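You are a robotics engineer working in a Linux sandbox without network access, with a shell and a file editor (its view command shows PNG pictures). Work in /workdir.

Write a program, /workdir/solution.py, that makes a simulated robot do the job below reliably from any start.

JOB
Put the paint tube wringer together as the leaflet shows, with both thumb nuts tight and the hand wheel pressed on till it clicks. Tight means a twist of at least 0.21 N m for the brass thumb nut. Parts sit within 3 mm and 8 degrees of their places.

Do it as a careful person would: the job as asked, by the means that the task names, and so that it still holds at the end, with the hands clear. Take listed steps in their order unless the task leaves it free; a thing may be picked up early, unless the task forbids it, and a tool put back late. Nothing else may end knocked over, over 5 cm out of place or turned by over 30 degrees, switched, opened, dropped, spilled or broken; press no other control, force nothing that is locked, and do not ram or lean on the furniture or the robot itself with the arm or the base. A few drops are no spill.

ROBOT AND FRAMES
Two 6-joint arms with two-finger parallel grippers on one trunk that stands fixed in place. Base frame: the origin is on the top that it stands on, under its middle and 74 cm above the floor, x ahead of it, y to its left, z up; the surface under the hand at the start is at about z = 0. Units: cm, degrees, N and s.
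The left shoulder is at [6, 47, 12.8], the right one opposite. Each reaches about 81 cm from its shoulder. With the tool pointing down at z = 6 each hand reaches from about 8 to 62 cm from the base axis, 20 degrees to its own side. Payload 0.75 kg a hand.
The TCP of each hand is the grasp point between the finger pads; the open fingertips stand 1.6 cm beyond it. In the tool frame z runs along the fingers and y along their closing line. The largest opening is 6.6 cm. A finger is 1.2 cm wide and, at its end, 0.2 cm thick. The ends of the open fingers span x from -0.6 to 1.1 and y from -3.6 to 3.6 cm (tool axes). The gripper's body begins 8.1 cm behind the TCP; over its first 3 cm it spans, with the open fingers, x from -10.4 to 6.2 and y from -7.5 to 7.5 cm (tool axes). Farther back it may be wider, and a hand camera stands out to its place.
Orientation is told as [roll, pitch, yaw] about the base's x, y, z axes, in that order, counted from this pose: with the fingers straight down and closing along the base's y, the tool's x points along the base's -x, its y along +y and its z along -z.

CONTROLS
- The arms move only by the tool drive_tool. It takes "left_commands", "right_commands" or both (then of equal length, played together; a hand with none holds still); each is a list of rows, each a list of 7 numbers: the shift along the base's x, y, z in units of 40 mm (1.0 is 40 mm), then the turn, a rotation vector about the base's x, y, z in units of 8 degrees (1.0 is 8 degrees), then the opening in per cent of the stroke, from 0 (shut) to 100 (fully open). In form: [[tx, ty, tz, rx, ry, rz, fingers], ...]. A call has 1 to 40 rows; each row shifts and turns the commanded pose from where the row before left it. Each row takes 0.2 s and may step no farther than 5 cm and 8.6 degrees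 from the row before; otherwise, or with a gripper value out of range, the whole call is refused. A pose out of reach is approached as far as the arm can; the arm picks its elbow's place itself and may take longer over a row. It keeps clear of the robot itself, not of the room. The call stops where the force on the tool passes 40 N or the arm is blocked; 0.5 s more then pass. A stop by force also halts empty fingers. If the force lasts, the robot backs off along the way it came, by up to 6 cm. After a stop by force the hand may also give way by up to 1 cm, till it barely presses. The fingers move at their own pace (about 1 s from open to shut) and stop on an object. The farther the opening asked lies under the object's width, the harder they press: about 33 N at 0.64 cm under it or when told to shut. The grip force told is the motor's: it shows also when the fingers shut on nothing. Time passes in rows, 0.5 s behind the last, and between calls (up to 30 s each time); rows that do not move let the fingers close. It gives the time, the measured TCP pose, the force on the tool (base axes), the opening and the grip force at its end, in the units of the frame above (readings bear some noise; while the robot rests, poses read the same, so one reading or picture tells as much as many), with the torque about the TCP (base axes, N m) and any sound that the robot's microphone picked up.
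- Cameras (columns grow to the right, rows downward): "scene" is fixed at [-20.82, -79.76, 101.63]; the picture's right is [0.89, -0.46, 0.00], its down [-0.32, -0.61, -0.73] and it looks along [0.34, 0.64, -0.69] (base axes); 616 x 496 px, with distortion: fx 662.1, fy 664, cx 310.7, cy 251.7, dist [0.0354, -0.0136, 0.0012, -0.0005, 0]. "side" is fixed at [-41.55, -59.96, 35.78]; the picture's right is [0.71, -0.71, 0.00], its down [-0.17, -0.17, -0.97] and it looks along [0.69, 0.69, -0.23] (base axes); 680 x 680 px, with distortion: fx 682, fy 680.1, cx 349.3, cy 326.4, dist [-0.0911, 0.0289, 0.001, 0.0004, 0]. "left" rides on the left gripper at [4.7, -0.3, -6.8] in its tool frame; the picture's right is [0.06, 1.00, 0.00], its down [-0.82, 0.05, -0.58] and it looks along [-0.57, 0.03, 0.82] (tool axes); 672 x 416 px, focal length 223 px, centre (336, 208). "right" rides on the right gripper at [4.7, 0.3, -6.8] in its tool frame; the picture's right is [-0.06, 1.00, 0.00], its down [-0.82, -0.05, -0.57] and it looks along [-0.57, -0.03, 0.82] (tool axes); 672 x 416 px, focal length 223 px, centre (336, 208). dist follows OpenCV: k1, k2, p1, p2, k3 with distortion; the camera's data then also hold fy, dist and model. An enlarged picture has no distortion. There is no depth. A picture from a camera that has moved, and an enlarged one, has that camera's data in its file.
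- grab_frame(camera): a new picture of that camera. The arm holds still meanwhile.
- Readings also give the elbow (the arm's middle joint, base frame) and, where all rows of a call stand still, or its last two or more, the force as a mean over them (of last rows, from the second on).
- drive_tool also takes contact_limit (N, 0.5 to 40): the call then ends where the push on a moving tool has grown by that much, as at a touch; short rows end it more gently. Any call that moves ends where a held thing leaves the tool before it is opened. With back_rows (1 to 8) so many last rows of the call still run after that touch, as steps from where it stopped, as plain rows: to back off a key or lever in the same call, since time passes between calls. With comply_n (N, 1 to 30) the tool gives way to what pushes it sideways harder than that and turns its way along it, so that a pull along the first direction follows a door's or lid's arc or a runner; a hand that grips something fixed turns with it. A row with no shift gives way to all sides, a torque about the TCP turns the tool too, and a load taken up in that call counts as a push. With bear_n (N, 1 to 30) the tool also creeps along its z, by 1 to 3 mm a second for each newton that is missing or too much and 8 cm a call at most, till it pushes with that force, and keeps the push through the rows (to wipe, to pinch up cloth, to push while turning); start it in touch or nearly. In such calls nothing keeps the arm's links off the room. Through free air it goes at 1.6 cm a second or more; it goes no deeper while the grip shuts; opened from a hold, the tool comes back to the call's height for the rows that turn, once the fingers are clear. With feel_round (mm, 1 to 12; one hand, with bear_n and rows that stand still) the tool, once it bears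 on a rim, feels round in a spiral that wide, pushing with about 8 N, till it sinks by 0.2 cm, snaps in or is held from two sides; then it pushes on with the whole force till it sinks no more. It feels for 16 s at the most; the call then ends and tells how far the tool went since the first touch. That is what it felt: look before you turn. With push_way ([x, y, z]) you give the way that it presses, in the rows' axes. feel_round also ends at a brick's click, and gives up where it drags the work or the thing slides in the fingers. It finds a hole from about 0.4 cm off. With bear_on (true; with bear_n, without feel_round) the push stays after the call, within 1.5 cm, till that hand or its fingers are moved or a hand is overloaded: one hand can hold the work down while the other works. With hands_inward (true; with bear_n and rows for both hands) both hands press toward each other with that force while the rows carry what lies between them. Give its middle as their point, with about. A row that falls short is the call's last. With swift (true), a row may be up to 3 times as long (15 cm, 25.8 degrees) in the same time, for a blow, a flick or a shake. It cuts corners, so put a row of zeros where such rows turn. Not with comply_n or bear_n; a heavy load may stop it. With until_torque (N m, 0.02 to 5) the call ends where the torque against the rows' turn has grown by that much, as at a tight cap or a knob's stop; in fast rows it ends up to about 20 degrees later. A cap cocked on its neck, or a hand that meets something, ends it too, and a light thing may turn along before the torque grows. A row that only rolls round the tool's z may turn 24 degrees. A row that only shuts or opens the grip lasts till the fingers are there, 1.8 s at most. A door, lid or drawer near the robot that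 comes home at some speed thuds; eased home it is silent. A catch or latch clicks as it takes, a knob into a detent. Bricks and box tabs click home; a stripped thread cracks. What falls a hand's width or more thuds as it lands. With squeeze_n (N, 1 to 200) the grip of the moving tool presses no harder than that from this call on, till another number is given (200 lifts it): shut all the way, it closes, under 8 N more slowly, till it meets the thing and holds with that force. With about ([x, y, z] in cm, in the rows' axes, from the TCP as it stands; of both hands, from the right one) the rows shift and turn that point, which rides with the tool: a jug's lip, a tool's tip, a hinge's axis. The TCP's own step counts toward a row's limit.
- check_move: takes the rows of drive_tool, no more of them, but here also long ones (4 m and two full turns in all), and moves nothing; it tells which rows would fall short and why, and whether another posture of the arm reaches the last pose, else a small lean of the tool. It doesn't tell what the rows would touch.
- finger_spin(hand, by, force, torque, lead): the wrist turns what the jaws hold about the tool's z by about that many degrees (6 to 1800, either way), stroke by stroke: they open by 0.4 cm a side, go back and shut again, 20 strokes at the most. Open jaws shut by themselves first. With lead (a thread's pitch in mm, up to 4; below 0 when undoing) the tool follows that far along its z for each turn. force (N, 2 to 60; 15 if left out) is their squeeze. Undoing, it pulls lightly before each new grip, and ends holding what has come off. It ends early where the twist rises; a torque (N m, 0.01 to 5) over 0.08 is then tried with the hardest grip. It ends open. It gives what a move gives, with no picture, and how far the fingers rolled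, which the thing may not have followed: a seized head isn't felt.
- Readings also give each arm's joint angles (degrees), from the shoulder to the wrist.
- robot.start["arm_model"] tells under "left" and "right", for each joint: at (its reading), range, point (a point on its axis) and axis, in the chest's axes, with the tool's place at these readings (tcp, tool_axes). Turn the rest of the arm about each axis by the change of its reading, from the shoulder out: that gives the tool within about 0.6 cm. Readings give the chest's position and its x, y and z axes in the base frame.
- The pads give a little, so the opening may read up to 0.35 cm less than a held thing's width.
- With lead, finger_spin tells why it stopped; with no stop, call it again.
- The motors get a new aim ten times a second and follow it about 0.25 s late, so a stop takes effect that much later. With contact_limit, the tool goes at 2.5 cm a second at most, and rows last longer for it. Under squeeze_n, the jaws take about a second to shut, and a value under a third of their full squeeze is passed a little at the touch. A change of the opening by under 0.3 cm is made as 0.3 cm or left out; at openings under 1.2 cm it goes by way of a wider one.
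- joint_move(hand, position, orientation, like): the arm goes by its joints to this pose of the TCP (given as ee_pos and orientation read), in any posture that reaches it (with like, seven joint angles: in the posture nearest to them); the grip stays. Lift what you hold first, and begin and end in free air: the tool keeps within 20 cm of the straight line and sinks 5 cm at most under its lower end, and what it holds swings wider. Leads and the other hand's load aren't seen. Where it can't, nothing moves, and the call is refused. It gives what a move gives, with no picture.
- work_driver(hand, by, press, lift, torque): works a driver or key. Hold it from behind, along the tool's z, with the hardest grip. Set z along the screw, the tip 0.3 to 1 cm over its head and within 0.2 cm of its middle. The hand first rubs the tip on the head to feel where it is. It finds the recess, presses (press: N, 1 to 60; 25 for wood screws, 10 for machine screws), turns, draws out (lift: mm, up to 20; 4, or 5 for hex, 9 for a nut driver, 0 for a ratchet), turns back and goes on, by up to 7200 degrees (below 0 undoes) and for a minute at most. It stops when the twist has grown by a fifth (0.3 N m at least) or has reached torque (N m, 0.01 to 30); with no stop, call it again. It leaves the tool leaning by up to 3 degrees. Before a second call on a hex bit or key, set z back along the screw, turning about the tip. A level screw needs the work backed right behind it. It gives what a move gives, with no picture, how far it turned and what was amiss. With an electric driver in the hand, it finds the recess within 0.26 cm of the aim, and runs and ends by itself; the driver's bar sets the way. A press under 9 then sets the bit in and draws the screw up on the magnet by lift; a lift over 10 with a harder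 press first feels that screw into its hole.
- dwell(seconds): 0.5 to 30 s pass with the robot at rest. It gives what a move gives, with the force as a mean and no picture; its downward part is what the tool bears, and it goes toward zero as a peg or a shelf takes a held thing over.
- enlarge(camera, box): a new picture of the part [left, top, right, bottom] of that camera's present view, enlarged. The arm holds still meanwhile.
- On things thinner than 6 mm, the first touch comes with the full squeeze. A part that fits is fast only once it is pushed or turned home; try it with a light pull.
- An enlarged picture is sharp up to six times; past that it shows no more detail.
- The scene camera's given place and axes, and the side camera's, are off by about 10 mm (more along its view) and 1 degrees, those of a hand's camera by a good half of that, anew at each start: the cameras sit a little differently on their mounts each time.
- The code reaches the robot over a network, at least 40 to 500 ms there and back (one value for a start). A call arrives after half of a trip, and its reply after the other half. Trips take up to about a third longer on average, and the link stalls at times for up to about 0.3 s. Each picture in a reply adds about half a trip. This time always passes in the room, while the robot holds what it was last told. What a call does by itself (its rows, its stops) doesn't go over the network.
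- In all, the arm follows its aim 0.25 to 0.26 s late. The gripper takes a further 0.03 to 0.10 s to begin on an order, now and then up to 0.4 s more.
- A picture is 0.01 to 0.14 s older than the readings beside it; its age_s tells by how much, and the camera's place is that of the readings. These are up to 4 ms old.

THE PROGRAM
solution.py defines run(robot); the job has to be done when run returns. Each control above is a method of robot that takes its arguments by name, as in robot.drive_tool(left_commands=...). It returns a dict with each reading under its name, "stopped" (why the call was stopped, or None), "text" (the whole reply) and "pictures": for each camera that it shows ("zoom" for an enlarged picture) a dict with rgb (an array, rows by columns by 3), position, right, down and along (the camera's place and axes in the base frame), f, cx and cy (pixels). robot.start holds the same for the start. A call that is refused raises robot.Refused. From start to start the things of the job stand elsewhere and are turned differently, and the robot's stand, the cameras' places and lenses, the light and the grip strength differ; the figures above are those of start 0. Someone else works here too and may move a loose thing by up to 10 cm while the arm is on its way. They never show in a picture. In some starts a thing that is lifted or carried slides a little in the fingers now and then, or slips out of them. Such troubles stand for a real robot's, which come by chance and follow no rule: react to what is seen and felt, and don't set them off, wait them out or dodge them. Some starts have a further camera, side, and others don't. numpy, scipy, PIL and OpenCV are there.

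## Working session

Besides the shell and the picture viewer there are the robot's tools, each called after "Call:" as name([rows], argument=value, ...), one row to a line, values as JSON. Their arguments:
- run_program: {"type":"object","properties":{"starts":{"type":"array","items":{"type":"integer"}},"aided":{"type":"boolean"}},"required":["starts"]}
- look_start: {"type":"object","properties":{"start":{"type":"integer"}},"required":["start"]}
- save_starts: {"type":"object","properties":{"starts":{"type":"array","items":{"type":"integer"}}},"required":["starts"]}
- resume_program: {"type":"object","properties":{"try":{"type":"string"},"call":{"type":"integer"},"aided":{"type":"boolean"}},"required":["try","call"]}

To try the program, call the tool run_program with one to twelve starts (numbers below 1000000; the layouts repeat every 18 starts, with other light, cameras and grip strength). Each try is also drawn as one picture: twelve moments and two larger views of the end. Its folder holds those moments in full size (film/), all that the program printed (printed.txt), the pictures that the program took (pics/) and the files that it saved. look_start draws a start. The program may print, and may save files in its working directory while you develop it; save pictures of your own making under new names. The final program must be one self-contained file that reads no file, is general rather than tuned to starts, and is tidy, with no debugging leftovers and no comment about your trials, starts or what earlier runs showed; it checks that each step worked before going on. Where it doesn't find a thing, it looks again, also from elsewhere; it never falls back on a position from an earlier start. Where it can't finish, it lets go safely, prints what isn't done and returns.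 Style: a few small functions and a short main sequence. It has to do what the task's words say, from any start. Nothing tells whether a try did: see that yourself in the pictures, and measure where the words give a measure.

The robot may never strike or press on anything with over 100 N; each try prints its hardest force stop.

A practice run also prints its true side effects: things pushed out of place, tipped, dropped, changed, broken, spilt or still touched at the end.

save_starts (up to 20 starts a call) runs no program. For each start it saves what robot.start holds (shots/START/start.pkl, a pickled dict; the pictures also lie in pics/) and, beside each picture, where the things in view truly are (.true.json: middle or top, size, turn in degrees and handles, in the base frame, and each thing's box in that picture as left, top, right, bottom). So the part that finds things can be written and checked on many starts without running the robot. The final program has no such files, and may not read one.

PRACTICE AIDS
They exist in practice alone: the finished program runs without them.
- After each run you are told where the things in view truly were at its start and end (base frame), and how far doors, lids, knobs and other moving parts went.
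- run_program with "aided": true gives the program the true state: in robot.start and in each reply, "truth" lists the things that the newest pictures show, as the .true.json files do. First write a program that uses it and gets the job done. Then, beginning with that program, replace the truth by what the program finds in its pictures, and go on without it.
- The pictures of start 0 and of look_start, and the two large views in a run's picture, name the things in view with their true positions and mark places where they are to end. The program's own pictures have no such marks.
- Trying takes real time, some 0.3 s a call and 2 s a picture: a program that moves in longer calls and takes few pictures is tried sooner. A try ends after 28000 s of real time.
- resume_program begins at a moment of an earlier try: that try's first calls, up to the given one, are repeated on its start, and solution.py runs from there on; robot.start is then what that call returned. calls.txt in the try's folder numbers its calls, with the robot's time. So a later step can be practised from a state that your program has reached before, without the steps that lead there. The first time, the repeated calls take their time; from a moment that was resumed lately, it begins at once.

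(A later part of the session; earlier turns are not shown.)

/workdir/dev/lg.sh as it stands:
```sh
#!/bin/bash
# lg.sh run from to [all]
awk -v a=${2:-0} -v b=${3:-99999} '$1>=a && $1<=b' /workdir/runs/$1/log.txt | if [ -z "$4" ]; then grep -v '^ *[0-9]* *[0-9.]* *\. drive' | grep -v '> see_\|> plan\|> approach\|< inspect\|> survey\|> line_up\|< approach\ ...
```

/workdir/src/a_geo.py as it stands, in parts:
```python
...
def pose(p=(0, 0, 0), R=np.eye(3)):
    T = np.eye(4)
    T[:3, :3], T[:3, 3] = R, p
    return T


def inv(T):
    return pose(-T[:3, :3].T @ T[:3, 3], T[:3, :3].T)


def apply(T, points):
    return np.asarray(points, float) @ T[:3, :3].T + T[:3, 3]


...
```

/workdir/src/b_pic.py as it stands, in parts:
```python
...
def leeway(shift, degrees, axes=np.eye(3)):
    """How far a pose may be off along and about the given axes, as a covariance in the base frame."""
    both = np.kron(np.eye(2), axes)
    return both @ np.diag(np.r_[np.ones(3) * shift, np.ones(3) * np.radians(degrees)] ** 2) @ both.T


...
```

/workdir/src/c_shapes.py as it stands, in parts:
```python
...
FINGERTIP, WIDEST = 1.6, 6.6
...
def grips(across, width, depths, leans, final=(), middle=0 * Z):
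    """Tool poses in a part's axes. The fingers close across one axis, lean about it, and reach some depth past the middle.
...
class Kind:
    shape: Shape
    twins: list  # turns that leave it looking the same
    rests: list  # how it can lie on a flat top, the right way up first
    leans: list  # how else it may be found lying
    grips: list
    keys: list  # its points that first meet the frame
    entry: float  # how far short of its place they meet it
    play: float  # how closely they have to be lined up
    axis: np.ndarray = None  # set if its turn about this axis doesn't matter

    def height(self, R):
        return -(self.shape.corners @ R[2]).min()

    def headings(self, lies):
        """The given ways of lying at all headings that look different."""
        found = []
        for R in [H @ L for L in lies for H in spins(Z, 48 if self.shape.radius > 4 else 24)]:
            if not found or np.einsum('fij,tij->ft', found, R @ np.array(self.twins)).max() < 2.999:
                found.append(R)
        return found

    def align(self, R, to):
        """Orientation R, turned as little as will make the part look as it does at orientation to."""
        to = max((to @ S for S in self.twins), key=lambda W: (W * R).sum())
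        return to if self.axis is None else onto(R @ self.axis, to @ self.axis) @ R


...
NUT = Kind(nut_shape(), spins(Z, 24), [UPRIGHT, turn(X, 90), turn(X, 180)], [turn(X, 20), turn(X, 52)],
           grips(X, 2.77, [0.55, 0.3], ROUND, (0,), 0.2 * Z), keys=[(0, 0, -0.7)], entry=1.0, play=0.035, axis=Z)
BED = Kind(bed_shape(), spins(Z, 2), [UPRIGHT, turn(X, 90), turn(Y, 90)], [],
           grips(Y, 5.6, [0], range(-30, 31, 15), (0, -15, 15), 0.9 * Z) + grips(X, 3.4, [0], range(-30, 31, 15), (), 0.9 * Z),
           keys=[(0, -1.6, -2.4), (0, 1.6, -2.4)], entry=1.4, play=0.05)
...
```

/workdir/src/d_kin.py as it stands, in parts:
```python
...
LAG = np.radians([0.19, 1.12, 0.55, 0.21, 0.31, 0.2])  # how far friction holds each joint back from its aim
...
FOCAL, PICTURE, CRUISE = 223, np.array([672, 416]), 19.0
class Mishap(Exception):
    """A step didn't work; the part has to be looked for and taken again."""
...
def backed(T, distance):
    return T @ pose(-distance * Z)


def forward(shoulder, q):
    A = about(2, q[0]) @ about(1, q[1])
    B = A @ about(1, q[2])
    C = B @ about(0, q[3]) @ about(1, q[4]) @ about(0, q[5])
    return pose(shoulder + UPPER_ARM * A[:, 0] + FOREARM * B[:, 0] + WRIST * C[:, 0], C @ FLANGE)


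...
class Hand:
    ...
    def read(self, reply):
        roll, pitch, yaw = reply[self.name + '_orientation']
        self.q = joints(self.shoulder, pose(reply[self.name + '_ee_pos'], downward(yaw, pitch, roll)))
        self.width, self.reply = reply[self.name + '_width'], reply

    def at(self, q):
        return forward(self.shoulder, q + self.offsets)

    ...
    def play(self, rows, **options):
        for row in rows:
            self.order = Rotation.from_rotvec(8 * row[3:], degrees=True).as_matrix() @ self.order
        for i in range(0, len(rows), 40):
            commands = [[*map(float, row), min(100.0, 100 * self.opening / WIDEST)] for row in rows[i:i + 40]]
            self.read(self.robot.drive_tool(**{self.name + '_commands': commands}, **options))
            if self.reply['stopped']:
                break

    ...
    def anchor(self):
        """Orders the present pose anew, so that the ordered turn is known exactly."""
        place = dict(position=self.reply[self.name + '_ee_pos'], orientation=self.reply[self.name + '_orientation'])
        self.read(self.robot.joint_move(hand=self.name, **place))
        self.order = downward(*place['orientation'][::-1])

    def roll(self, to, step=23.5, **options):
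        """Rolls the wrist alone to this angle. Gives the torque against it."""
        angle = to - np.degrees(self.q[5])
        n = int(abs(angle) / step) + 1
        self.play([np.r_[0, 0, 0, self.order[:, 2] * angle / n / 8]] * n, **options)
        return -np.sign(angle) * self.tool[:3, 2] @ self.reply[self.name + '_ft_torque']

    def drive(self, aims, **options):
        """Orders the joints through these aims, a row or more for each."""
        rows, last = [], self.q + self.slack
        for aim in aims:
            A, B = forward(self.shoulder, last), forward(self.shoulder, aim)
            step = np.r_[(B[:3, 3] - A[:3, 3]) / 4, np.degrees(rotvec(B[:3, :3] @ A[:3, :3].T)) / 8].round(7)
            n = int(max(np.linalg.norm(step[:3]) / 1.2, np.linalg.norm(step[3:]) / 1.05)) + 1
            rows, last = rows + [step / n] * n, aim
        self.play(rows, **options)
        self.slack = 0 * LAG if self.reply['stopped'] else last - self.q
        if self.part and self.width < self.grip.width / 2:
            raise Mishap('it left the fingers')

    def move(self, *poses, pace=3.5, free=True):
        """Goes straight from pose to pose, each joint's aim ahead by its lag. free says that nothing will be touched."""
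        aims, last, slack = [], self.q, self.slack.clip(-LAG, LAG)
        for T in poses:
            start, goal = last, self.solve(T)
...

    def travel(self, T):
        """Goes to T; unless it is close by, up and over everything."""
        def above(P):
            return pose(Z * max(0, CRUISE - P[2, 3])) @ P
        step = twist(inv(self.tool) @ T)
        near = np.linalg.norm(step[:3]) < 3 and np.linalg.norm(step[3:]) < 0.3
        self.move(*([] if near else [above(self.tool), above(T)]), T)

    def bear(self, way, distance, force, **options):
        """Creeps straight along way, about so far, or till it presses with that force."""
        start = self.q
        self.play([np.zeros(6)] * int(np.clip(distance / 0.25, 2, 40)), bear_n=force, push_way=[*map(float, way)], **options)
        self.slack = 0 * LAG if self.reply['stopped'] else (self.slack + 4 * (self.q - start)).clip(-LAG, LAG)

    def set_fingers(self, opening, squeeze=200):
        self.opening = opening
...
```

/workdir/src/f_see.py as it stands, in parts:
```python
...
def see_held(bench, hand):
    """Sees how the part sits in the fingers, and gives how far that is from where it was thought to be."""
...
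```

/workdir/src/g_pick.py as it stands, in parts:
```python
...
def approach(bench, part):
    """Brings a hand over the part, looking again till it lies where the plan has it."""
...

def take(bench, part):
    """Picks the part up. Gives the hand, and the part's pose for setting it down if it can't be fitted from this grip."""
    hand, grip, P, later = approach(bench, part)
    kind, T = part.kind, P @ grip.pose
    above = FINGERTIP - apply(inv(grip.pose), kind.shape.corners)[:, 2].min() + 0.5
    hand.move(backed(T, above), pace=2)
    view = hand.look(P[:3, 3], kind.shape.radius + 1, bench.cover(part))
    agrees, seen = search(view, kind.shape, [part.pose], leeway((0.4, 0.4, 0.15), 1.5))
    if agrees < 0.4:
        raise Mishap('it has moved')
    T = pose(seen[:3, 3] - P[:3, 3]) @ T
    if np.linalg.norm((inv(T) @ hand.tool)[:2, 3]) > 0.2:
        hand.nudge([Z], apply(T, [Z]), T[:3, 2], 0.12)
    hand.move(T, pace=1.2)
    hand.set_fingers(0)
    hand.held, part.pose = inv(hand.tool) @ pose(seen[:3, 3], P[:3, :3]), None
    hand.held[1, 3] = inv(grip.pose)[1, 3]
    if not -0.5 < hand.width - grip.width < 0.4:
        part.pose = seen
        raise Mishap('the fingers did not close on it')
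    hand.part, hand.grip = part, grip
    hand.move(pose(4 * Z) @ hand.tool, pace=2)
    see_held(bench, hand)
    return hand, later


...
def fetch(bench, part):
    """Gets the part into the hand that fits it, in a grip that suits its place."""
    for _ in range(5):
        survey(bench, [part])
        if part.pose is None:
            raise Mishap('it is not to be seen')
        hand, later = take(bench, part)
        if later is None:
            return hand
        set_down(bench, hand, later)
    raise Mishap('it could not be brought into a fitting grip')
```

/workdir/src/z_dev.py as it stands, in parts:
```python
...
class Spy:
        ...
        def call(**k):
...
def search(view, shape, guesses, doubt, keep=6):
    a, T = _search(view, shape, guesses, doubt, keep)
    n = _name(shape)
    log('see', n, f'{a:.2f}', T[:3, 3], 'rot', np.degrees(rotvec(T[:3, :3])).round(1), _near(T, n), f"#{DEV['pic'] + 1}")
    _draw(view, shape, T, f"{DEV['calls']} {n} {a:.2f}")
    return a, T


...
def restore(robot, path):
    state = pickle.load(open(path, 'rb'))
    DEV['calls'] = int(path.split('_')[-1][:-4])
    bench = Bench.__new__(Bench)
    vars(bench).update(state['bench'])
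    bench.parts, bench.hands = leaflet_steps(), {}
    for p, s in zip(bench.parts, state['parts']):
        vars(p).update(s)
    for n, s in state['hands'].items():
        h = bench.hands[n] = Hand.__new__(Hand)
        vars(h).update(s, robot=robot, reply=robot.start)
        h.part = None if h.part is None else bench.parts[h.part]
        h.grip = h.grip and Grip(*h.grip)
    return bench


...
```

View /workdir/v/a.png

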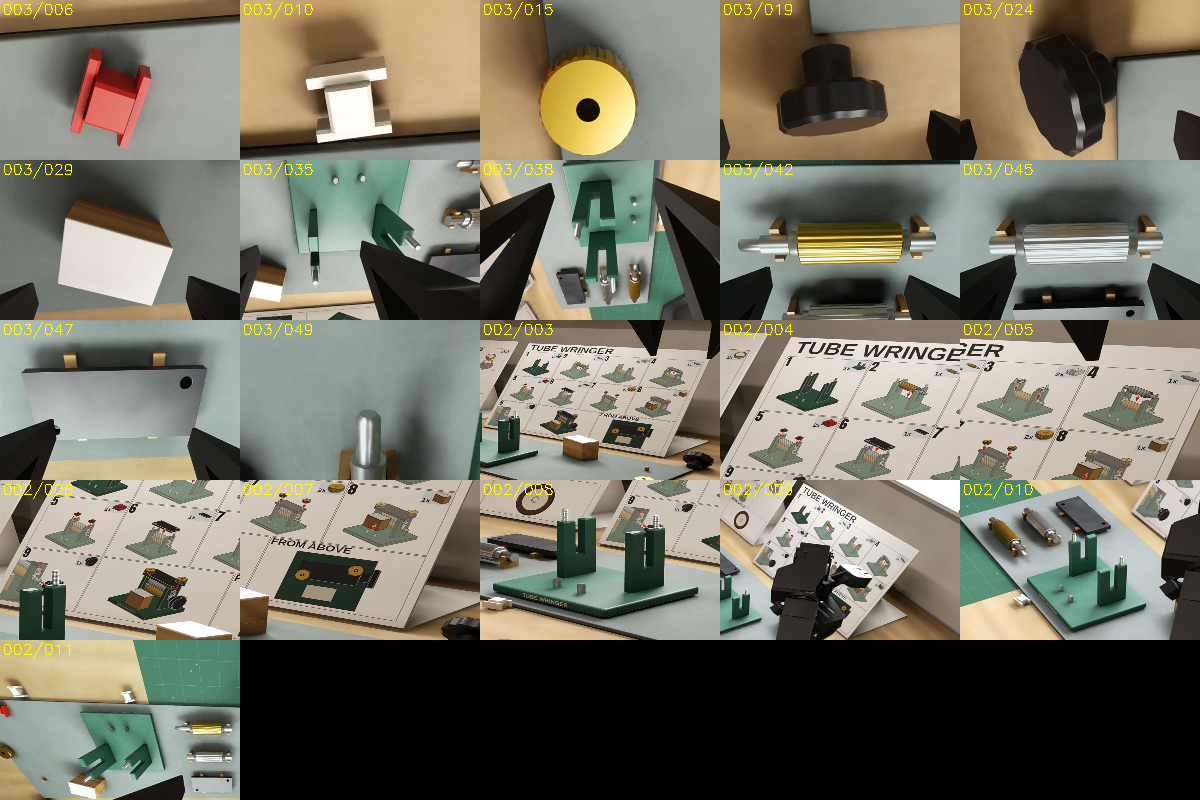

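```bash
cd /workdir && grep -hE 'nudge|bear [0-9]|> fetch|> set_down|!|END|> check' runs/022_start2/log.txt runs/022_start0/log.txt | sed 's/  */ /g' | cut -c1-200
```

```text
 52 181.2 > fetch brass roller
 68 225.6 nudge [ 0.11 0.01 -0. 0.07 0.01 -0. ] -> [ 0.03 -0.04 -0. 0.05 -0.04 -0. ] 1 calls
 69 233.1 bear 5 [-0.02 0.05 6.1 ] [-0.2 -0. 0.1] -> [ 0.07 -0.05 0.71] [-1.6 -0. -0.1] F [1.26, -2.08, 1.3] 
 70 250.8 bear 9 {'feel_round': 4} [ 0.07 -0.05 0.71] [-1.6 -0. -0.1] -> [-0.02 0.1 -0.06] [-4.3 -0. -0.1] F [-0.49, -1.9, 8.87] 
 72 254.1 > check left brass roller
 74 254.1 > fetch white spacer block
 82 269.5 > set_down left [10. 6. 0.77]
 95 295.5 nudge [ 0.25 -0.79 -0.22] -> [0.01 0.06 0.01] 3 calls
 107 311.7 nudge [ 0.08 -0.06 0. 0.08 -0.04 0. ] -> [0.01 0.01 0. 0.01 0.02 0. ] 1 calls
 108 318.1 bear 5 [-0.03 -0.01 4.83] [-0.4 -0.2 -0.2] -> [-0.05 0.08 -0.01] [-1.5 -1. -0.5] F [5.5, -8.81, 5.28] 
 110 321.3 > check left white spacer block
 112 321.3 > fetch white spacer block
 118 334.7 nudge [-0.21 -0.28 0.07] -> [-0.08 0.05 -0.02] 2 calls
 129 348.6 nudge [-0.05 -0.01 -0. -0.05 -0.01 -0. ] -> [-0.05 -0.01 -0. -0.05 -0.01 -0. ] 0 calls
 130 356.0 bear 5 [0.04 0.02 4.83] [-0.3 -0.2 -0. ] -> [ 0.06 -0.02 0.1 ] [-1. -0.3 -0.1] F [-0.11, -1.35, 6.95] 
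 132 359.7 > check left white spacer block
 134 359.7 > fetch steel roller
 139 372.2 nudge [-0.31 -0.2 -0. ] -> [-0.12 -0.01 -0. ] 1 calls
 150 384.5 nudge [-0.03 -0.03 0. -0.05 -0.03 0. ] -> [-0.03 -0.03 0. -0.05 -0.03 0. ] 0 calls
 151 390.4 bear 5 [0.05 0.04 3.13] [-0.5 -0. -0.2] -> [-0. 0.01 0.03] [-2.6 -0. -0.7] F [3.79, -7.18, 1.93] 
 153 393.7 > check left steel roller
 155 393.7 > fetch red pressure block
 161 409.6 nudge [-0.02 0.22 0. ] -> [-0.07 -0.01 -0. ] 1 calls
 165 413.8 > set_down right [10. 6. 0.7]
 189 462.2 nudge [ 0.07 -0.17 0. 0.07 -0.17 0. ] -> [ 0.02 0.07 -0. 0.02 0.06 -0. ] 2 calls
 190 466.5 bear 5 [-0.03 -0.06 2.05] [-0.6 -0.3 0.1] -> [ 0.02 -0.02 -0.16] [-1.5 -0.6 -0. ] F [3.81, -8.93, 5.96] 
 192 469.6 > check left red pressure block
 194 469.6 > fetch red pressure block
 203 490.7 > set_down right [10. 6. 0.7]
 215 522.1 nudge [ 0.21 -0.11 0. ] -> [0.03 0.02 0. ] 1 calls
 226 534.6 nudge [ 0.02 -0.01 0. 0.02 -0.01 0. ] -> [ 0.02 -0.01 0. 0.02 -0.01 0. ] 0 calls
 227 540.0 bear 5 [-0.03 0.01 2.33] [-0.1 -0.2 0. ] -> [ 0.03 -0.04 -0.08] [-0.5 -0.2 0.1] F [0.36, -1.28, 7.91] 
 229 543.2 > check left red pressure block
 231 543.2 > fetch bridge plate
 248 571.5 nudge [-0.25 0.02 -0. -0.19 0.04 -0. ] -> [ 0.04 -0.03 0. 0.02 -0.04 0. ] 2 calls
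 249 575.7 bear 5 [-0.04 0.04 2.09] [1.1 1. 0.2] -> [-0.06 -0.02 -0.26] [-0.2 0.5 -0.2] F [3.68, -6.6, 4.96] 
 251 578.9 > check left bridge plate
 253 578.9 > fetch thumb nut
 258 592.7 nudge [-0.08 -0.27 0. ] -> [-0.11 0.05 0. ] 1 calls
 263 603.1 END real 1194
 50 177.9 > fetch brass roller
 65 213.0 nudge [ 0.01 -0.09 -0. -0.03 -0.09 0. ] -> [ 0.01 -0.09 -0. -0.03 -0.09 0. ] 0 calls
 66 220.8 bear 5 [0.04 0.09 5.89] [-0.2 -0. -0.2] -> [0.03 0.08 0.24] [-2.8 -0. -0.6] F [3.79, -5.43, 0.86] 
 68 224.2 > check left brass roller
 70 224.2 > fetch white spacer block
 78 238.9 > set_down left [18. -2. 0.7]
 99 274.9 nudge [ 0.02 -0. 0. 0.02 -0. 0. ] -> [ 0.02 -0. 0. 0.02 -0. 0. ] 0 calls
 100 281.9 bear 5 [-0.03 0.04 4.63] [ 0. -0. -0.1] -> [-0.03 0.04 0.01] [-2.1 -1.5 -0.8] F [4.67, -6.09, 4.54] 
 102 285.1 > check left white spacer block
 104 285.1 > fetch white spacer block
 109 297.4 nudge [-0.05 -0.31 0.08] -> [ 0.02 -0.07 0.02] 1 calls
 120 310.8 nudge [ 0.07 -0.06 0. 0.07 -0.06 0. ] -> [ 0.07 -0.06 0. 0.07 -0.06 0. ] 0 calls
 121 317.8 bear 5 [-0.08 0.11 4.77] [-0.2 0.3 0.2] -> [ 0.01 0.06 -0.06] [-0.4 0.3 -0. ] F [-0.08, -0.04, 7.0] 
 123 320.9 > check left white spacer block
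 125 320.9 > fetch steel roller
 130 333.2 nudge [ 0.06 -0.21 -0. ] -> [-0.05 -0.01 -0. ] 1 calls
 142 346.4 nudge [ 0.16 -0.13 -0. 0.09 -0.13 -0. ] -> [ 0.03 0.05 -0. -0.03 0.05 0. ] 1 calls
 143 351.6 bear 5 [ 0.01 -0.05 3.43] [-0.6 -0. -0.4] -> [ 0.06 -0.25 1.87] [-1.8 -0. -0.3] F [1.22, -1.79, 3.93] 
 144 354.0 bear 9 {'feel_round': 4} [ 0.06 -0.25 1.87] [-1.8 -0. -0.3] -> [ 0.04 -0.34 1.27] [-2.1 -0. -0.3] F [-0.23, -0.16, 6.58] it sank and bears again, or is held from two sides; the comm 
 145 358.8 bear 5 [ 0.04 -0.34 1.27] [-2.1 -0. -0.3] -> [ 0.08 -0.26 5.92] [0.2 0. 0.1] F [-1.81, 2.95, -7.45] 
 152 364.8 nudge [ 0.22 -0.03 -0. 0.14 -0.03 -0. ] -> [ 0.02 0.01 -0. -0.04 0.01 0. ] 1 calls
 153 370.2 bear 5 [ 0.03 -0.02 3.63] [ 0.7 0. -0.3] -> [ 0.04 -0.09 0.27] [-0.2 -0. -0.5] F [1.23, -1.68, 1.72] 
 155 373.6 > check left steel roller
 157 373.6 > fetch red pressure block
 163 388.7 nudge [-0.09 0.34 0. ] -> [0.1 0.07 0. ] 1 calls
 167 392.5 > set_down right [18. -4. 0.7]
 191 434.6 nudge [0.23 0.06 0. 0.23 0.06 0. ] -> [ 0.01 -0.02 0. 0.01 -0.03 0. ] 2 calls
 192 438.8 bear 5 [-0.01 0.04 2.02] [-0.2 0.2 0.1] -> [-0. -0.06 -0.09] [-1.6 -0.4 -0.1] F [3.37, -6.21, 5.66] 
 194 441.8 > check left red pressure block
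 196 441.8 > fetch red pressure block
 202 458.8 nudge [-0.04 0.3 0. ] -> [0.03 0.07 0. ] 1 calls
 206 462.8 > set_down right [18. -4. 0.7]
 229 506.8 nudge [ 0.11 0.04 -0. 0.11 0.04 -0. ] -> [ 0.02 0. 0. 0.02 -0.01 0. ] 1 calls
 230 511.0 bear 5 [-0.03 0.02 2.07] [ 0. -0.2 0.3] -> [-0.01 -0.04 0.12] [-1.1 -1.1 0. ] F [0.86, -0.51, 4.78] 
 232 514.0 > check left red pressure block
 234 514.0 > fetch bridge plate
 239 525.8 nudge [ 0.11 -0.35 -0. ] -> [ 0.08 -0.02 -0. ] 1 calls
 247 535.8 ! see_frame the frame does not show where it stood
 247 535.8 ! slide_in the frame does not show where it stood
 247 535.8 END real 1063
```

```bash
cd /workdir && grep -v '\. drive' runs/030_start2/log.txt | sed 's/  */ /g' | cut -c1-230 | head -90
```

```text
 264 604.3 > see_held left
 265 604.3 see NUT 0.61 [27.63 -0.15 15.09] rot [0.6 0.8 0.6] true [27.6, -0.4, 15.1] yaw -134.0 tilt 1 #1
 265 604.3 < see_held 0.03 cpu 0.2
 265 604.3 > see_frame left
 266 604.3 see BRIDGED 0.80 [23.96 4.22 -0.07] rot [-0.7 -0.3 0.9] #2
 267 606.5 > see_held left
 268 606.5 see NUT 0.63 [27.33 -0. 13.68] rot [-1. -0.6 1.4] true [27.3, -0.2, 13.7] yaw -134.0 tilt 1 #3
 268 606.5 < see_held 0.01 cpu 0.2
 268 606.5 > see_frame left
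 269 606.5 see BRIDGED 0.79 [23.97 4.24 -0.05] rot [-0.9 -0.4 1. ] #4
 272 611.1 nudge [0.08 0.02 0. ] -> [-0.02 -0.03 0. ] 3 calls
 272 611.1 LINED off [0.02 0.23 2.96] tilt [-0.11 0.74] q5 22.7 w 2.62 [([27.4, -0.2, 13.6], -133.0, 1), ([23.9, 4.1, 6.5], -90.0, 0)]
 273 629.3 bear 5 {'feel_round': 3} [0.01 0.06 1.48] [-0.2 -0.2 0. ] -> [ 0.14 -0.21 0.38] [-1.8 0.1 -0. ] F [-0.22, -2.0, 8.96] 
 273 629.3 BORNE off [0.15 0.02 1.84] tilt [-0.37 -0.88] q5 24.7 w 2.62 [([27.5, -0.4, 12.6], -135.0, 0), ([23.9, 4.1, 6.5], -89.0, 0)]
 275 631.9 up off [ 1.15 -0.47 4.67] tilt [ 1.22 -1.88] q5 24.8 w 4.42 [([27.5, -0.4, 12.6], -135.0, 0), ([24.0, 4.1, 6.5], -89.0, 0)]
 276 632.8 . joint_ l 0 {'hand': 'left', 'position': [28.34, -0.36, 16.76], 'orientation': [-1.0, -3.8, -88.7]} [28.36 -0.4 16.52] w 4.42 F [0.9 0. 3.2] tq [-0.08, -0.04, -0.02] 
 277 635.1 back off [ 1.13 -0.42 4.12] tilt [ 0.84 -1.18] q5 -159.2 w 4.42 [([27.5, -0.4, 12.6], -135.0, 0), ([24.0, 4.1, 6.5], -89.0, 0)]
 278 635.1 see NUT 0.64 [27.54 -0.17 12.62] rot [-0.5 -0.4 0.7] true [27.5, -0.4, 12.6] yaw -135.0 tilt 0 #5
 278 635.1 nut 0.64 [ 0.12 -0.16 0.58]
 279 637.1 err [0.18 0.36 0.09]
 280 639.2 shut off [0.07 0.05 1.6 ] tilt [ 0.33 -0.38] q5 -160.6 w 2.66 [([27.5, -0.4, 12.6], -131.0, 0), ([23.9, 4.1, 6.5], -89.0, 0)]
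 281 642.7 FWD 0.03 off [-0.05 -0.13 1.65] tilt [ 0.4 -0.8] q5 159.0 w 2.66 [([27.4, -0.4, 12.5], -90.0, 0), ([23.9, 4.0, 6.5], -90.0, 0)]
 283 645.2 up off [-0.38 -0.28 5.09] tilt [ 0.22 -0.92] q5 159.5 w 4.35 [([27.4, -0.4, 12.5], -93.0, 0), ([23.9, 4.0, 6.5], -90.0, 0)]
 284 646.1 . joint_ l 0 {'hand': 'left', 'position': [26.79, -0.19, 17.18], 'orientation': [3.4, 0.6, 135.3]} [26.83 -0.21 16.86] w 4.35 F [-1.7 3.1 0.9] tq [-0.19, -0.06, 0.02] 
 285 649.7 back off [-0.33 -0.25 4.46] tilt [-0.03 -0.25] q5 -159.5 w 4.35 [([27.4, -0.4, 12.5], -93.0, 0), ([23.9, 4.0, 6.5], -90.0, 0)]
 286 649.7 see NUT 0.66 [27.44 -0.22 12.54] rot [-0.8 -0.1 0.6] true [27.4, -0.4, 12.5] yaw -93.0 tilt 0 #6
 286 649.7 nut 0.66 [ 0.03 -0.21 0.49]
 287 651.9 err [-0.1 -0.29 0.26]
 288 653.1 err [ 0.1 0.23 -0.2 ]
 289 655.0 shut off [-0. -0.12 1.99] tilt [ 0.17 -0.13] q5 -159.3 w 2.72 [([27.4, -0.4, 12.5], -93.0, 0), ([23.9, 4.0, 6.5], -90.0, 0)]
 290 658.6 FWD 0.06 off [-0.05 -0.12 2. ] tilt [ 0.04 -0.14] q5 159.5 w 2.69 [([27.4, -0.4, 12.4], -57.0, 0), ([23.9, 4.0, 6.5], -90.0, 0)]
 292 661.1 up off [-0.26 -0.22 5.16] tilt [-0. -0.4] q5 160.2 w 4.38 [([27.4, -0.4, 12.4], -57.0, 0), ([23.9, 4.0, 6.5], -90.0, 0)]
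 293 662.0 . joint_ l 0 {'hand': 'left', 'position': [26.91, -0.13, 17.25], 'orientation': [3.2, 0.1, 134.7]} [26.94 -0.15 17.05] w 4.38 F [ 1.5 -3.5 4.1] tq [0.08, 0.07, 0.07] 
 294 665.5 back off [-0.33 -0.06 4.31] tilt [-0.48 0.74] q5 -159.3 w 4.38 [([27.4, -0.4, 12.4], -57.0, 0), ([23.9, 4.0, 6.5], -90.0, 0)]
 295 665.5 see NUT 0.66 [27.44 -0.23 12.45] rot [-0.8 -0.2 0.6] true [27.4, -0.4, 12.4] yaw -57.0 tilt 0 #7
 295 665.5 nut 0.66 [ 0.02 -0.22 0.41]
 296 667.5 err [-0.01 -0.12 -0.33]
 297 668.8 err [-0.1 0.01 0.08]
 298 670.6 shut off [0. 0.13 1.61] tilt [ 0.35 -0.11] q5 -158.7 w 2.72 [([27.4, -0.4, 12.4], -57.0, 0), ([23.9, 4.0, 6.5], -90.0, 0)]
 299 674.9 FWD 0.02 off [ 0.02 -0.13 1.63] tilt [ 0.54 -0.8 ] q5 159.2 w 2.66 [([27.4, -0.4, 12.4], -31.0, 0), ([23.9, 4.1, 6.5], -90.0, 0)]
 301 677.5 up off [ 0.04 -0.24 5.1 ] tilt [ 0.7 -1.13] q5 160.0 w 4.35 [([27.4, -0.4, 12.3], -31.0, 0), ([23.9, 4.1, 6.5], -90.0, 0)]
 302 678.4 . joint_ l 0 {'hand': 'left', 'position': [27.21, -0.15, 17.18], 'orientation': [3.2, 1.1, 135.1]} [27.22 -0.16 16.91] w 4.35 F [ 0.5 -0.1 3.8] tq [0.03, 0.01, 0.0] 
 303 682.0 back off [ 0.01 -0.12 4.36] tilt [ 0.27 -0.04] q5 -159.6 w 4.35 [([27.4, -0.4, 12.3], -31.0, 0), ([23.9, 4.1, 6.5], -90.0, 0)]
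 304 682.0 see NUT 0.65 [27.43 -0.18 12.38] rot [-0.8 -0.3 0.7] true [27.4, -0.4, 12.3] yaw -31.0 tilt 0 #8
 304 682.0 nut 0.65 [ 0.01 -0.17 0.33]
 305 684.1 err [-0.07 0.14 0.61]
 306 685.4 err [ 0.14 0.08 -0.57]
 307 686.6 err [-0.03 0.06 0.17]
 308 688.6 shut off [-0.03 0.14 1.54] tilt [ 0.18 -0.24] q5 -159.5 w 2.72 [([27.4, -0.4, 12.3], -31.0, 0), ([23.9, 4.1, 6.5], -90.0, 0)]
 309 692.1 FWD 0.02 off [ 0.09 -0.01 1.63] tilt [ 0.18 -0.71] q5 159.4 w 2.66 [([27.4, -0.3, 12.3], -1.0, 0), ([23.9, 4.2, 6.5], -89.0, 0)]
 311 694.6 up off [0.18 0.13 4.67] tilt [ 0.3 -0.41] q5 160.0 w 4.35 [([27.5, -0.3, 12.2], -1.0, 0), ([23.9, 4.1, 6.5], -89.0, 0)]
 312 695.5 . joint_ l 0 {'hand': 'left', 'position': [27.35, 0.22, 16.75], 'orientation': [3.0, 0.3, 135.5]} [27.31 0.25 16.54] w 4.35 F [ 1.7 -1.7 4.2] tq [0.18, 0.12, -0.02] 
 313 699.0 back off [0.15 0.17 4.07] tilt [0.04 0.37] q5 -159.1 w 4.35 [([27.5, -0.3, 12.2], -1.0, 0), ([23.9, 4.1, 6.5], -89.0, 0)]
 314 699.0 see NUT 0.65 [27.5 -0.12 12.26] rot [-0.7 -0.2 0.9] true [27.5, -0.3, 12.2] yaw -1.0 tilt 0 #9
 314 699.0 nut 0.65 [ 0.08 -0.11 0.22]
 315 700.9 err [-0.02 -0.05 0.27]
 316 702.3 err [-0.18 0.18 -0.02]
 317 704.2 shut off [0.06 0.24 1.99] tilt [-0.03 -0.14] q5 -159.3 w 2.72 [([27.4, -0.3, 12.2], -1.0, 0), ([23.9, 4.1, 6.5], -89.0, 0)]
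 318 707.6 FWD 0.05 off [ 0.02 -0.02 2.11] tilt [ 0.12 -0.79] q5 159.3 w 2.66 [([27.4, -0.3, 12.2], 30.0, 0), ([23.9, 4.2, 6.5], -89.0, 0)]
 320 710.2 up off [-0.02 0.13 5.21] tilt [ 0.01 -0.54] q5 159.9 w 4.35 [([27.4, -0.3, 12.2], 29.0, 0), ([23.9, 4.2, 6.5], -89.0, 0)]
 321 711.1 . joint_ l 0 {'hand': 'left', 'position': [27.14, 0.22, 17.29], 'orientation': [3.3, 0.2, 135.4]} [27.1 0.25 17.05] w 4.35 F [ 0.8 -2.1 3.5] tq [0.16, 0.14, 0.01] 
 322 714.5 back off [-0.07 0.11 4.35] tilt [-0.36 0.25] q5 -159.2 w 4.35 [([27.4, -0.3, 12.2], 29.0, 0), ([23.9, 4.2, 6.5], -89.0, 0)]
 323 714.5 see NUT 0.65 [27.49 -0.11 12.23] rot [-0.7 -0.2 1. ] true [27.4, -0.3, 12.2] yaw 29.0 tilt 0 #10
 323 714.5 nut 0.65 [ 0.07 -0.09 0.19]
 324 716.6 err [ 0.01 -0.02 -0.08]
 325 718.3 shut off [0.05 0.16 1.61] tilt [-0.04 0.24] q5 -159.8 w 2.72 [([27.4, -0.3, 12.2], 29.0, 0), ([23.9, 4.2, 6.5], -89.0, 0)]
 326 721.8 FWD 0.04 off [ 0.1 -0.03 1.59] tilt [ 0.13 -0.37] q5 159.1 w 2.66 [([27.4, -0.3, 12.1], 60.0, 0), ([23.9, 4.2, 6.5], -89.0, 0)]
 328 724.3 up off [ 0.24 -0.04 5.03] tilt [ 0.43 -0.69] q5 160.1 w 4.35 [([27.4, -0.3, 12.1], 59.0, 0), ([23.9, 4.2, 6.5], -89.0, 0)]
 329 725.2 . joint_ l 0 {'hand': 'left', 'position': [27.41, 0.05, 17.11], 'orientation': [3.1, 0.6, 135.3]} [27.46 0.02 16.89] w 4.35 F [-0.1 -0.5 2.3] tq [-0.1, -0.01, 0.03] 
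 330 728.6 back off [0.17 0.11 4.18] tilt [-0.07 0.46] q5 -159.2 w 4.35 [([27.4, -0.3, 12.1], 59.0, 0), ([23.9, 4.2, 6.5], -89.0, 0)]
 331 728.6 see NUT 0.65 [27.48 -0.07 12.09] rot [-0.8 -0.4 1.1] true [27.4, -0.3, 12.1] yaw 59.0 tilt 0 #11
 331 728.6 nut 0.65 [ 0.07 -0.05 0.05]
 332 730.7 err [0.17 0.17 0.02]
 333 732.6 shut off [0.03 0.13 1.61] tilt [ 0.21 -0.36] q5 -160.0 w 2.72 [([27.4, -0.3, 12.1], 60.0, 0), ([23.9, 4.2, 6.5], -89.0, 0)]
 334 736.5 FWD -0.00 off [ 0.75 -0.03 1.69] tilt [ 1.17 -1.48] q5 115.6 w 2.5 [([27.4, -0.3, 12.0], -176.0, 0), ([23.9, 4.2, 6.5], -89.0, 0)]
 334 736.5 CHECKPOINT tight
 336 738.8 more -0.02 off [ 0.82 -0.03 1.69] tilt [ 1.27 -1.35] q5 117.4 w 2.4 [([27.4, -0.3, 12.0], -177.0, 0), ([23.8, 4.2, 6.5], -89.0, 0)]
 337 740.2 more -0.05 off [ 1.59 -0.01 1.83] tilt [ 2.23 -1.79] q5 119.5 w 0.0 [([27.3, -0.3, 12.0], -176.0, 0), ([23.8, 4.2, 6.5], -90.0, 0)]
 338 741.6 more 0.01 off [ 1.59 -0.02 1.82] tilt [ 2.26 -1.81] q5 122.1 w 0.0 [([27.3, -0.3, 12.0], -176.0, 0), ([23.8, 4.2, 6.5], -90.0, 0)]
 339 743.1 more -0.03 off [ 1.59 -0.16 1.79] tilt [ 2.19 -2.14] q5 125.3 w 0.0 [([27.3, -0.3, 12.0], -176.0, 0), ([23.8, 4.2, 6.5], -90.0, 0)]
 340 743.1 END off [ 1.59 -0.16 1.79] tilt [ 2.19 -2.14] q5 125.3 w 0.0 [([27.3, -0.3, 12.0], -176.0, 0), ([23.8, 4.2, 6.5], -90.0, 0)]
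 340 743.1 END real 327
```

```bash
cd /workdir && dev/lg.sh 030_start2 325 340 all | grep drive | cut -c1-330; echo; dev/lg.sh 031_start2 0 999 | cut -c1-150; tail -5 runs/031_start2/printed.txt; ls runs/031_start2
```

```text
 325 718.3 . drive_ l 1 {'squeeze_n': 15} [27.24 0.2 13.69] w 2.72 F [ 5.4 -13.1 4. ] tq [0.18, 0.25, 0.02] 
 326 721.8 . drive_ l 14 {'until_torque': 0.15} [27.29 0.01 13.68] w 2.66 F [ 4.5 -15.8 -1.7] tq [0.13, 0.11, 0.04] 
 327 722.8 . drive_ l 1 {'squeeze_n': 200} [27.34 0.22 13.66] w 4.35 F [ 3.3 -9.5 0.7] tq [-0.21, -0.01, 0.04] 
 328 724.3 . drive_ l 4 [27.41 0.05 17.11] w 4.35 F [-3.4 6.8 -5.5] tq [-0.18, -0.06, 0.03] 
 330 728.6 . drive_ l 14 [27.34 0.19 16.26] w 4.35 F [-6.3 10.4 -4.1] tq [-0.18, -0.09, 0.01] 
 332 730.7 . drive_ l 5 [27.08 0.06 13.77] w 4.35 F [ 8.4 -16.4 3.4] tq [0.18, 0.14, -0.02] 
 333 732.6 . drive_ l 1 {'squeeze_n': 15} [27.22 0.17 13.69] w 2.72 F [ 2.1 -0.5 -4.3] tq [-0.17, -0.08, -0.05] 
 334 736.5 . drive_ l 14 {'until_torque': 0.15} [27.95 0.03 13.77] w 2.5 F [ 2.2 -2.3 -0.5] tq [-0.13, -0.09, 0.0] stopped in row 13 (left hand): the torque grew by the amount asked; the commanded pose is now the measure
 335 737.3 . drive_ l 1 {'squeeze_n': 200} [27.95 0.05 13.77] w 2.43 F [0.6 0.6 0.7] tq [-0.27, -0.06, 0.02] 
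 336 738.8 . drive_ l 4 [28.02 0.03 13.77] w 2.4 F [ 1.1 3.6 -2.2] tq [-0.1, -0.24, -0.01] 
 337 740.2 . drive_ l 4 [28.79 0.07 13.9 ] w 0.0 F [ 2.2 -4.8 2. ] tq [0.26, 0.02, -0.04] stopped in row 3 (left hand): the held thing left the tool; the commanded pose is now the measured one stopped in row 3 (left hand
 338 741.6 . drive_ l 4 [28.79 0.06 13.89] w 0.0 F [ 2.5 -3.4 2.8] tq [0.19, 0.01, 0.02] 
 339 743.1 . drive_ l 4 [28.79 -0.08 13.87] w 0.0 F [ 3.1 -7. 3.7] tq [0.25, 0.02, -0.02] 

 336 739.2 up off [ 0.52 -0.07 4.84] tilt [ 0.88 -1.37] q5 115.4 w 4.35 [([27.4, -0.3, 12.0], -177.0, 0), ([23.9, 4.2, 6.5], -89.0, 0)]
 337 740.1 . joint_ l 0 {'hand': 'left', 'position': [27.69, 0.03, 16.92], 'orientation': [3.3, -1.3, -179.7]} [27.74 0.05 16.7 ] w 4.35 F [ 1.1 -2.4 
 338 741.9 back off [ 0.49 -0.01 4.2 ] tilt [ 0.52 -0.61] q5 0.4 w 4.35 [([27.4, -0.3, 12.0], -177.0, 0), ([23.9, 4.2, 6.5], -89.0, 0)]
 339 741.9 see NUT 0.66 [27.42 -0.04 12.01] rot [0.1 0.3 1. ] true [27.4, -0.3, 12.0] yaw -177.0 tilt 0 #1
 339 741.9 nut 0.66 [ 0. -0.03 -0.03]
 340 744.0 err [-0.12 -0.06 -0.38]
 341 745.2 err [-0. 0.01 -0.04]
 342 746.5 shut off [ 0.13 -0.25 1.6 ] tilt [0.23 0.3 ] q5 -0.5 w 2.66 [([27.4, -0.3, 12.0], -176.0, 0), ([23.9, 4.2, 6.5], -89.0, 0)]
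 343 747.4 more 1.5 0.16 off [ 0.14 -0.27 1.6 ] tilt [0.13 0.52] q5 0.4 w 2.66 [([27.4, -0.3, 12.0], -177.0, 0), ([23.9, 4.2, 6.5], -89.0, 0)]
 344 748.2 more 3.0 0.14 off [ 0.13 -0.28 1.6 ] tilt [0.1 0.57] q5 1.7 w 2.62 [([27.4, -0.3, 12.0], -177.0, 0), ([23.9, 4.2, 6.5], -89.0, 0)]
 345 749.1 more 4.5 0.20 off [ 0.11 -0.31 1.6 ] tilt [0.01 0.5 ] q5 3.2 w 2.62 [([27.4, -0.3, 12.0], -177.0, 0), ([23.9, 4.2, 6.5], -89.0, 0)]
 346 750.1 more 6.0 0.21 off [ 0.1 -0.31 1.6 ] tilt [-0.02 0.55] q5 4.4 w 2.62 [([27.4, -0.3, 12.0], -177.0, 0), ([23.9, 4.2, 6.5], -89.0, 0)]
 347 751.0 more 7.5 0.26 off [ 0.1 -0.33 1.6 ] tilt [0.1 0.44] q5 5.8 w 2.62 [([27.4, -0.3, 12.0], -177.0, 0), ([23.9, 4.2, 6.5], -89.0, 0)]
 348 751.8 more 9.0 0.36 off [ 0.09 -0.33 1.6 ] tilt [0.08 0.49] q5 6.9 w 2.62 [([27.4, -0.3, 12.0], -178.0, 0), ([23.9, 4.2, 6.5], -89.0, 0)]
 349 752.7 more 10.5 0.32 off [ 0.1 -0.35 1.6 ] tilt [-0.04 0.44] q5 8.9 w 2.62 [([27.4, -0.3, 12.0], -179.0, 0), ([23.9, 4.2, 6.5], -89.0, 0)]
 350 753.5 more 12.0 0.42 off [ 0.09 -0.34 1.6 ] tilt [0.06 0.4 ] q5 9.7 w 2.62 [([27.4, -0.3, 12.0], -180.0, 0), ([23.9, 4.2, 6.5], -89.0, 0)]
 351 754.4 more 13.5 0.41 off [ 0.08 -0.34 1.6 ] tilt [0.03 0.45] q5 11.0 w 2.62 [([27.4, -0.3, 12.0], 179.0, 0), ([23.9, 4.2, 6.5], -89.0, 0)]
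 352 755.4 more 15.0 0.46 off [ 0.08 -0.35 1.58] tilt [0.1 0.43] q5 12.6 w 2.62 [([27.4, -0.3, 12.0], 179.0, 0), ([23.9, 4.2, 6.5], -89.0, 0)]
 354 758.1 up off [ 0.16 -0.49 4.5 ] tilt [0.26 0.44] q5 14.6 w 4.45 [([27.4, -0.3, 12.0], 178.0, 0), ([23.9, 4.2, 6.5], -89.0, 0)]
 355 759.0 . joint_ l 0 {'hand': 'left', 'position': [27.35, -0.4, 16.59], 'orientation': [-2.2, -1.1, -79.6]} [27.38 -0.39 16.35] w 4.45 F [ 2.1 -2.8
 356 760.1 back off [ 0.19 -0.44 3.96] tilt [0.05 1. ] q5 59.1 w 4.45 [([27.4, -0.3, 12.0], 178.0, 0), ([23.9, 4.2, 6.5], -89.0, 0)]
 357 760.1 see NUT 0.62 [27.45 -0.04 12. ] rot [ 0.9 -0. 1. ] true [27.4, -0.3, 12.0] yaw 178.0 tilt 0 #2
 357 760.1 nut 0.62 [ 0.03 -0.02 -0.04]
 358 762.0 err [-0.27 0.11 -0.09]
 359 763.3 err [ 0.03 0.11 -0.04]
 360 764.5 shut off [-0.09 -0.18 1.65] tilt [-0.24 -0.27] q5 59.1 w 2.69 [([27.4, -0.3, 12.0], 179.0, 0), ([23.9, 4.2, 6.5], -89.0, 0)]
 361 765.4 more 1.5 0.15 off [-0.09 -0.16 1.64] tilt [-0.07 -0.51] q5 59.5 w 2.69 [([27.4, -0.3, 12.0], 178.0, 0), ([23.9, 4.2, 6.5], -89.0, 0)]
 362 766.2 more 3.0 0.21 off [-0.08 -0.14 1.64] tilt [-0.04 -0.52] q5 60.7 w 2.69 [([27.4, -0.3, 12.0], 178.0, 0), ([23.9, 4.2, 6.5], -89.0, 0)]
 363 767.1 more 4.5 0.21 off [-0.07 -0.13 1.63] tilt [-0.11 -0.45] q5 62.4 w 2.69 [([27.4, -0.3, 12.0], 178.0, 0), ([23.9, 4.2, 6.5], -89.0, 0)]
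 364 768.0 more 6.0 0.17 off [-0.06 -0.11 1.63] tilt [-0.1 -0.44] q5 64.0 w 2.66 [([27.4, -0.3, 12.0], 178.0, 0), ([23.9, 4.2, 6.5], -89.0, 0)]
 365 768.8 more 7.5 0.11 off [-0.04 -0.08 1.63] tilt [-0.09 -0.44] q5 65.8 w 2.66 [([27.4, -0.3, 12.0], 178.0, 0), ([23.9, 4.2, 6.5], -89.0, 0)]
 366 769.7 more 9.0 0.12 off [-0.03 -0.08 1.63] tilt [-0.07 -0.45] q5 67.1 w 2.62 [([27.4, -0.3, 12.0], 178.0, 0), ([23.9, 4.2, 6.5], -89.0, 0)]
 367 770.6 more 10.5 0.18 off [-0. -0.05 1.63] tilt [ 0. -0.39] q5 68.7 w 2.62 [([27.4, -0.3, 12.0], 178.0, 0), ([23.9, 4.2, 6.5], -89.0, 0)]
 368 771.4 more 12.0 0.26 off [ 0.01 -0.04 1.63] tilt [-0.04 -0.35] q5 69.7 w 2.62 [([27.4, -0.3, 12.0], 178.0, 0), ([23.9, 4.2, 6.5], -89.0, 0)]
 369 772.3 more 13.5 0.30 off [ 0.04 -0.03 1.63] tilt [ 0.05 -0.29] q5 71.1 w 2.62 [([27.4, -0.3, 12.0], 178.0, 0), ([23.9, 4.2, 6.5], -89.0, 0)]
 370 773.1 more 15.0 0.35 off [ 0.05 -0.02 1.64] tilt [ 0.07 -0.32] q5 72.3 w 2.62 [([27.4, -0.3, 12.0], 178.0, 0), ([23.9, 4.2, 6.5], -89.0, 0)]
 371 774.0 more 16.5 0.41 off [0.06 0. 1.64] tilt [ 0.02 -0.27] q5 73.7 w 2.62 [([27.4, -0.3, 12.0], 178.0, 0), ([23.9, 4.2, 6.5], -89.0, 0)]
 372 774.9 more 18.0 0.44 off [0.07 0.01 1.64] tilt [ 0.04 -0.3 ] q5 74.9 w 2.62 [([27.4, -0.3, 12.0], 177.0, 0), ([23.9, 4.2, 6.5], -89.0, 0)]
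 373 775.7 more 19.5 0.45 off [0.09 0.02 1.64] tilt [-0.02 -0.24] q5 76.4 w 2.62 [([27.4, -0.3, 12.0], 177.0, 0), ([23.9, 4.2, 6.5], -89.0, 0)]
 374 776.6 more 21.0 0.43 off [0.09 0.04 1.63] tilt [ 0.07 -0.21] q5 77.7 w 2.62 [([27.4, -0.3, 12.0], 176.0, 0), ([23.8, 4.2, 6.5], -89.0, 0)]
 375 776.6 END off [0.09 0.04 1.63] tilt [ 0.07 -0.21] q5 77.7 w 2.62 [([27.4, -0.3, 12.0], 176.0, 0), ([23.8, 4.2, 6.5], -89.0, 0)]
 375 776.6 END real 394
calls.txt
data.pkl
film
film.png
log.txt
ov
pics
printed.txt
solution.py
```

```bash
cd /workdir && cp -r src /tmp/src_ctx5 && python3 - <<'EOF'
import re
def sub(f, a, b, n=1):
    s=open(f).read(); assert a in s, (f,a); open(f,'w').write(s.replace(a,b) if n==0 else s.replace(a,b,n))
# --- kinds
sub('src/c_shapes.py', "    axis: np.ndarray = None  # set if its turn about this axis doesn't matter\n", "    axis: np.ndarray = None  # set if its turn about this axis doesn't matter\n    loose: float = 0.0  # how far short of its place it stays till it is screwed or pressed home\n")
sub('src/c_shapes.py', "entry=1.0, play=0.035, axis=Z)", "entry=1.0, play=0.035, axis=Z, loose=0.45)")
sub('src/c_shapes.py', "grips(Y, 5.6, [0], range(-30, 31, 15), (0, -15, 15), 0.9 * Z)", "grips(Y, 5.6, [0], range(-30, 31, 15), (-15,), 0.9 * Z)")
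# --- hand
sub('src/d_kin.py', '''    def at(self, q):''', '''    def call(self, control, **arguments):
        try:
            self.read(getattr(self.robot, control)(**arguments))
        except self.robot.Refused as refusal:
            raise Mishap(f'the robot refused a move ({refusal})')

    def at(self, q):''')
sub('src/d_kin.py', "self.read(self.robot.drive_tool(**{self.name + '_commands': commands}, **options))", "self.call('drive_tool', **{self.name + '_commands': commands}, **options)")
sub('src/d_kin.py', "self.read(self.robot.joint_move(hand=self.name, **place))", "self.call('joint_move', hand=self.name, **place)")
sub('src/d_kin.py', '''    def roll(self, to, step=23.5, **options):
        """Rolls the wrist alone to this angle. Gives the torque against it."""
        angle = to - np.degrees(self.q[5])
        n = int(abs(angle) / step) + 1
''', '''    def roll(self, to, **options):
        """Rolls the wrist alone to this angle. Gives the torque against it."""
        angle = to - np.degrees(self.q[5])
        n = int(abs(angle) / 23.5) + 1
''')
sub('src/d_kin.py', '''        self.slack = 0 * LAG if self.reply['stopped'] else last - self.q
        if self.part and self.width < self.grip.width / 2:
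            raise Mishap('it left the fingers')
''', '''        self.slack = 0 * LAG if self.reply['stopped'] else last - self.q
        self.mind_grip()

    def mind_grip(self):
        if self.part and self.width < self.grip.width / 2:
            self.part = None
            raise Mishap('it left the fingers')
''')
sub('src/d_kin.py', '''else (self.slack + 4 * (self.q - start)).clip(-LAG, LAG)
''', '''else (self.slack + 4 * (self.q - start)).clip(-LAG, LAG)
        self.mind_grip()
''')
sub('src/d_kin.py', '''    def travel(self, T):
        """Goes to T; unless it is close by, up and over everything."""
        def above(P):
            return pose(Z * max(0, CRUISE - P[2, 3])) @ P
''', '''    def travel(self, T):
        """Goes to T; unless it is close by, up and over everything."""
''')
sub('src/d_kin.py', '''def forward(shoulder, q):''', '''def above(T):
    return pose(Z * max(0, CRUISE - T[2, 3])) @ T


def forward(shoulder, q):''')
sub('src/g_pick.py', "    above = FINGERTIP - apply(inv(grip.pose), kind.shape.corners)[:, 2].min() + 0.5\n    hand.move(backed(T, above), pace=2)", "    clear = FINGERTIP - apply(inv(grip.pose), kind.shape.corners)[:, 2].min() + 0.5\n    hand.move(backed(T, clear), pace=2)")
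sub('src/g_pick.py', '''def take(bench, part):
    """Picks the part up. Gives the hand, and the part's pose for setting it down if it can't be fitted from this grip."""
    hand, grip, P, later = approach(bench, part)
''', '''def grasp(bench, hand, part, grip, P):
    """Comes down over the part, which lies at pose P, and shuts the fingers on it."""
''')
sub('src/g_pick.py', "    agrees, seen = search(view, kind.shape, [part.pose], leeway((0.4, 0.4, 0.15), 1.5))", "    agrees, seen = search(view, kind.shape, [P], leeway((0.4, 0.4, 0.15), 1.5))")
sub('src/g_pick.py', '''    hand.part, hand.grip = part, grip
    hand.move(pose(4 * Z) @ hand.tool, pace=2)
    see_held(bench, hand)
    return hand, later
''', '''    hand.part, hand.grip = part, grip
''')
sub('src/g_pick.py', '''        hand, later = take(bench, part)
''', '''        hand, grip, P, later = approach(bench, part)
        grasp(bench, hand, part, grip, P)
        hand.move(pose(4 * Z) @ hand.tool, pace=2)
        see_held(bench, hand)
''')
sub('src/z_dev.py', "        vars(h).update(s, robot=robot, reply=robot.start)\n", "        vars(h).update(s, robot=robot, reply=robot.start)\n        vars(h).setdefault('order', np.eye(3))\n")
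EOF
grep -h "see FRAME\|see PLATE" runs/022_start2/log.txt runs/022_start0/log.txt | sed 's/  */ /g' | awk '$1>236 && $1<256' | cut -c1-150; ls runs/022_start2/ov | tail -22 | tr '\n' ' '
```

```text
 239 559.2 see PLATE 0.78 [34.53 24.24 6.05] rot [-0.3 -0.1 0.7] true [34.4, 24.0, 6.0] yaw -90.0 tilt 0 #132
 242 565.2 see PLATE 0.80 [25.95 4.21 14.41] rot [0.9 0.6 0.8] true [25.9, 3.9, 14.4] yaw -90.0 tilt 1 #133
 243 565.2 see FRAME 0.00 [24.05 4.23 0.02] rot [-0.1 -0.1 0.8] true [23.9, 4.1, 6.5] yaw -90.0 tilt 0 #134
 243 565.2 see FRAME 0.86 [24.14 4.3 0.11] rot [0.2 0. 0.7] true [23.9, 4.1, 6.5] yaw -90.0 tilt 0 #135
 245 568.2 see PLATE 0.81 [26.16 4.38 13.25] rot [0.4 0.4 0.6] true [26.1, 4.2, 13.3] yaw -90.0 tilt 0 #136
 246 568.2 see FRAME 0.83 [24.07 4.31 0.21] rot [-0.3 -0.4 1. ] true [23.9, 4.1, 6.5] yaw -90.0 tilt 0 #137
 252 578.9 see FRAME 0.51 [23.98 4.27 0.06] rot [-0.1 0. 0.7] true [23.9, 4.1, 6.5] yaw -90.0 tilt 0 #138
 253 578.9 see PLATE 0.85 [25.85 4.4 10.89] rot [0.6 0.5 0.7] true [25.8, 4.2, 10.9] yaw -90.0 tilt 0 #139
 238 524.3 see PLATE 0.84 [39.76 29.04 1.8 ] rot [-0. 0.7 0.3] true [39.5, 29.0, 1.8] yaw -90.0 tilt 0 #136
 243 530.1 see PLATE 0.83 [39.91 28.93 5.94] rot [0.1 0.3 0.5] true [39.6, 28.9, 6.0] yaw -90.0 tilt 0 #137
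 246 535.8 see PLATE 0.86 [31.31 9.13 15.15] rot [-0.1 0.1 0.2] true [31.1, 9.1, 15.2] yaw -90.0 tilt 0 #138
 247 535.8 see FRAME 0.00 [29.27 8.92 0.05] rot [-0.4 -0.1 0.4] true [29.0, 9.0, 6.5] yaw -90.0 tilt 0 #139
 247 535.8 see FRAME 0.41 [36.05 -1.71 0.02] rot [ -0.8 0.4 -23.3] true [29.0, 9.0, 6.5] yaw -90.0 tilt 0 #140
0219_122.jpg 0222_123.jpg 0223_124.jpg 0225_125.jpg 0226_126.jpg 0230_127.jpg 0231_128.jpg 0233_129.jpg 0233_130.jpg 0235_131.jpg 0239_132.jpg 0242_133.jpg 0243_134.jpg 0243_135.jpg 0245_136.jpg 0246_137.jpg 0252_138.jpg 0253_139.jpg 0255_140.jpg 0255_141.jpg 0257_142.jpg 0262_143.jpg 
```

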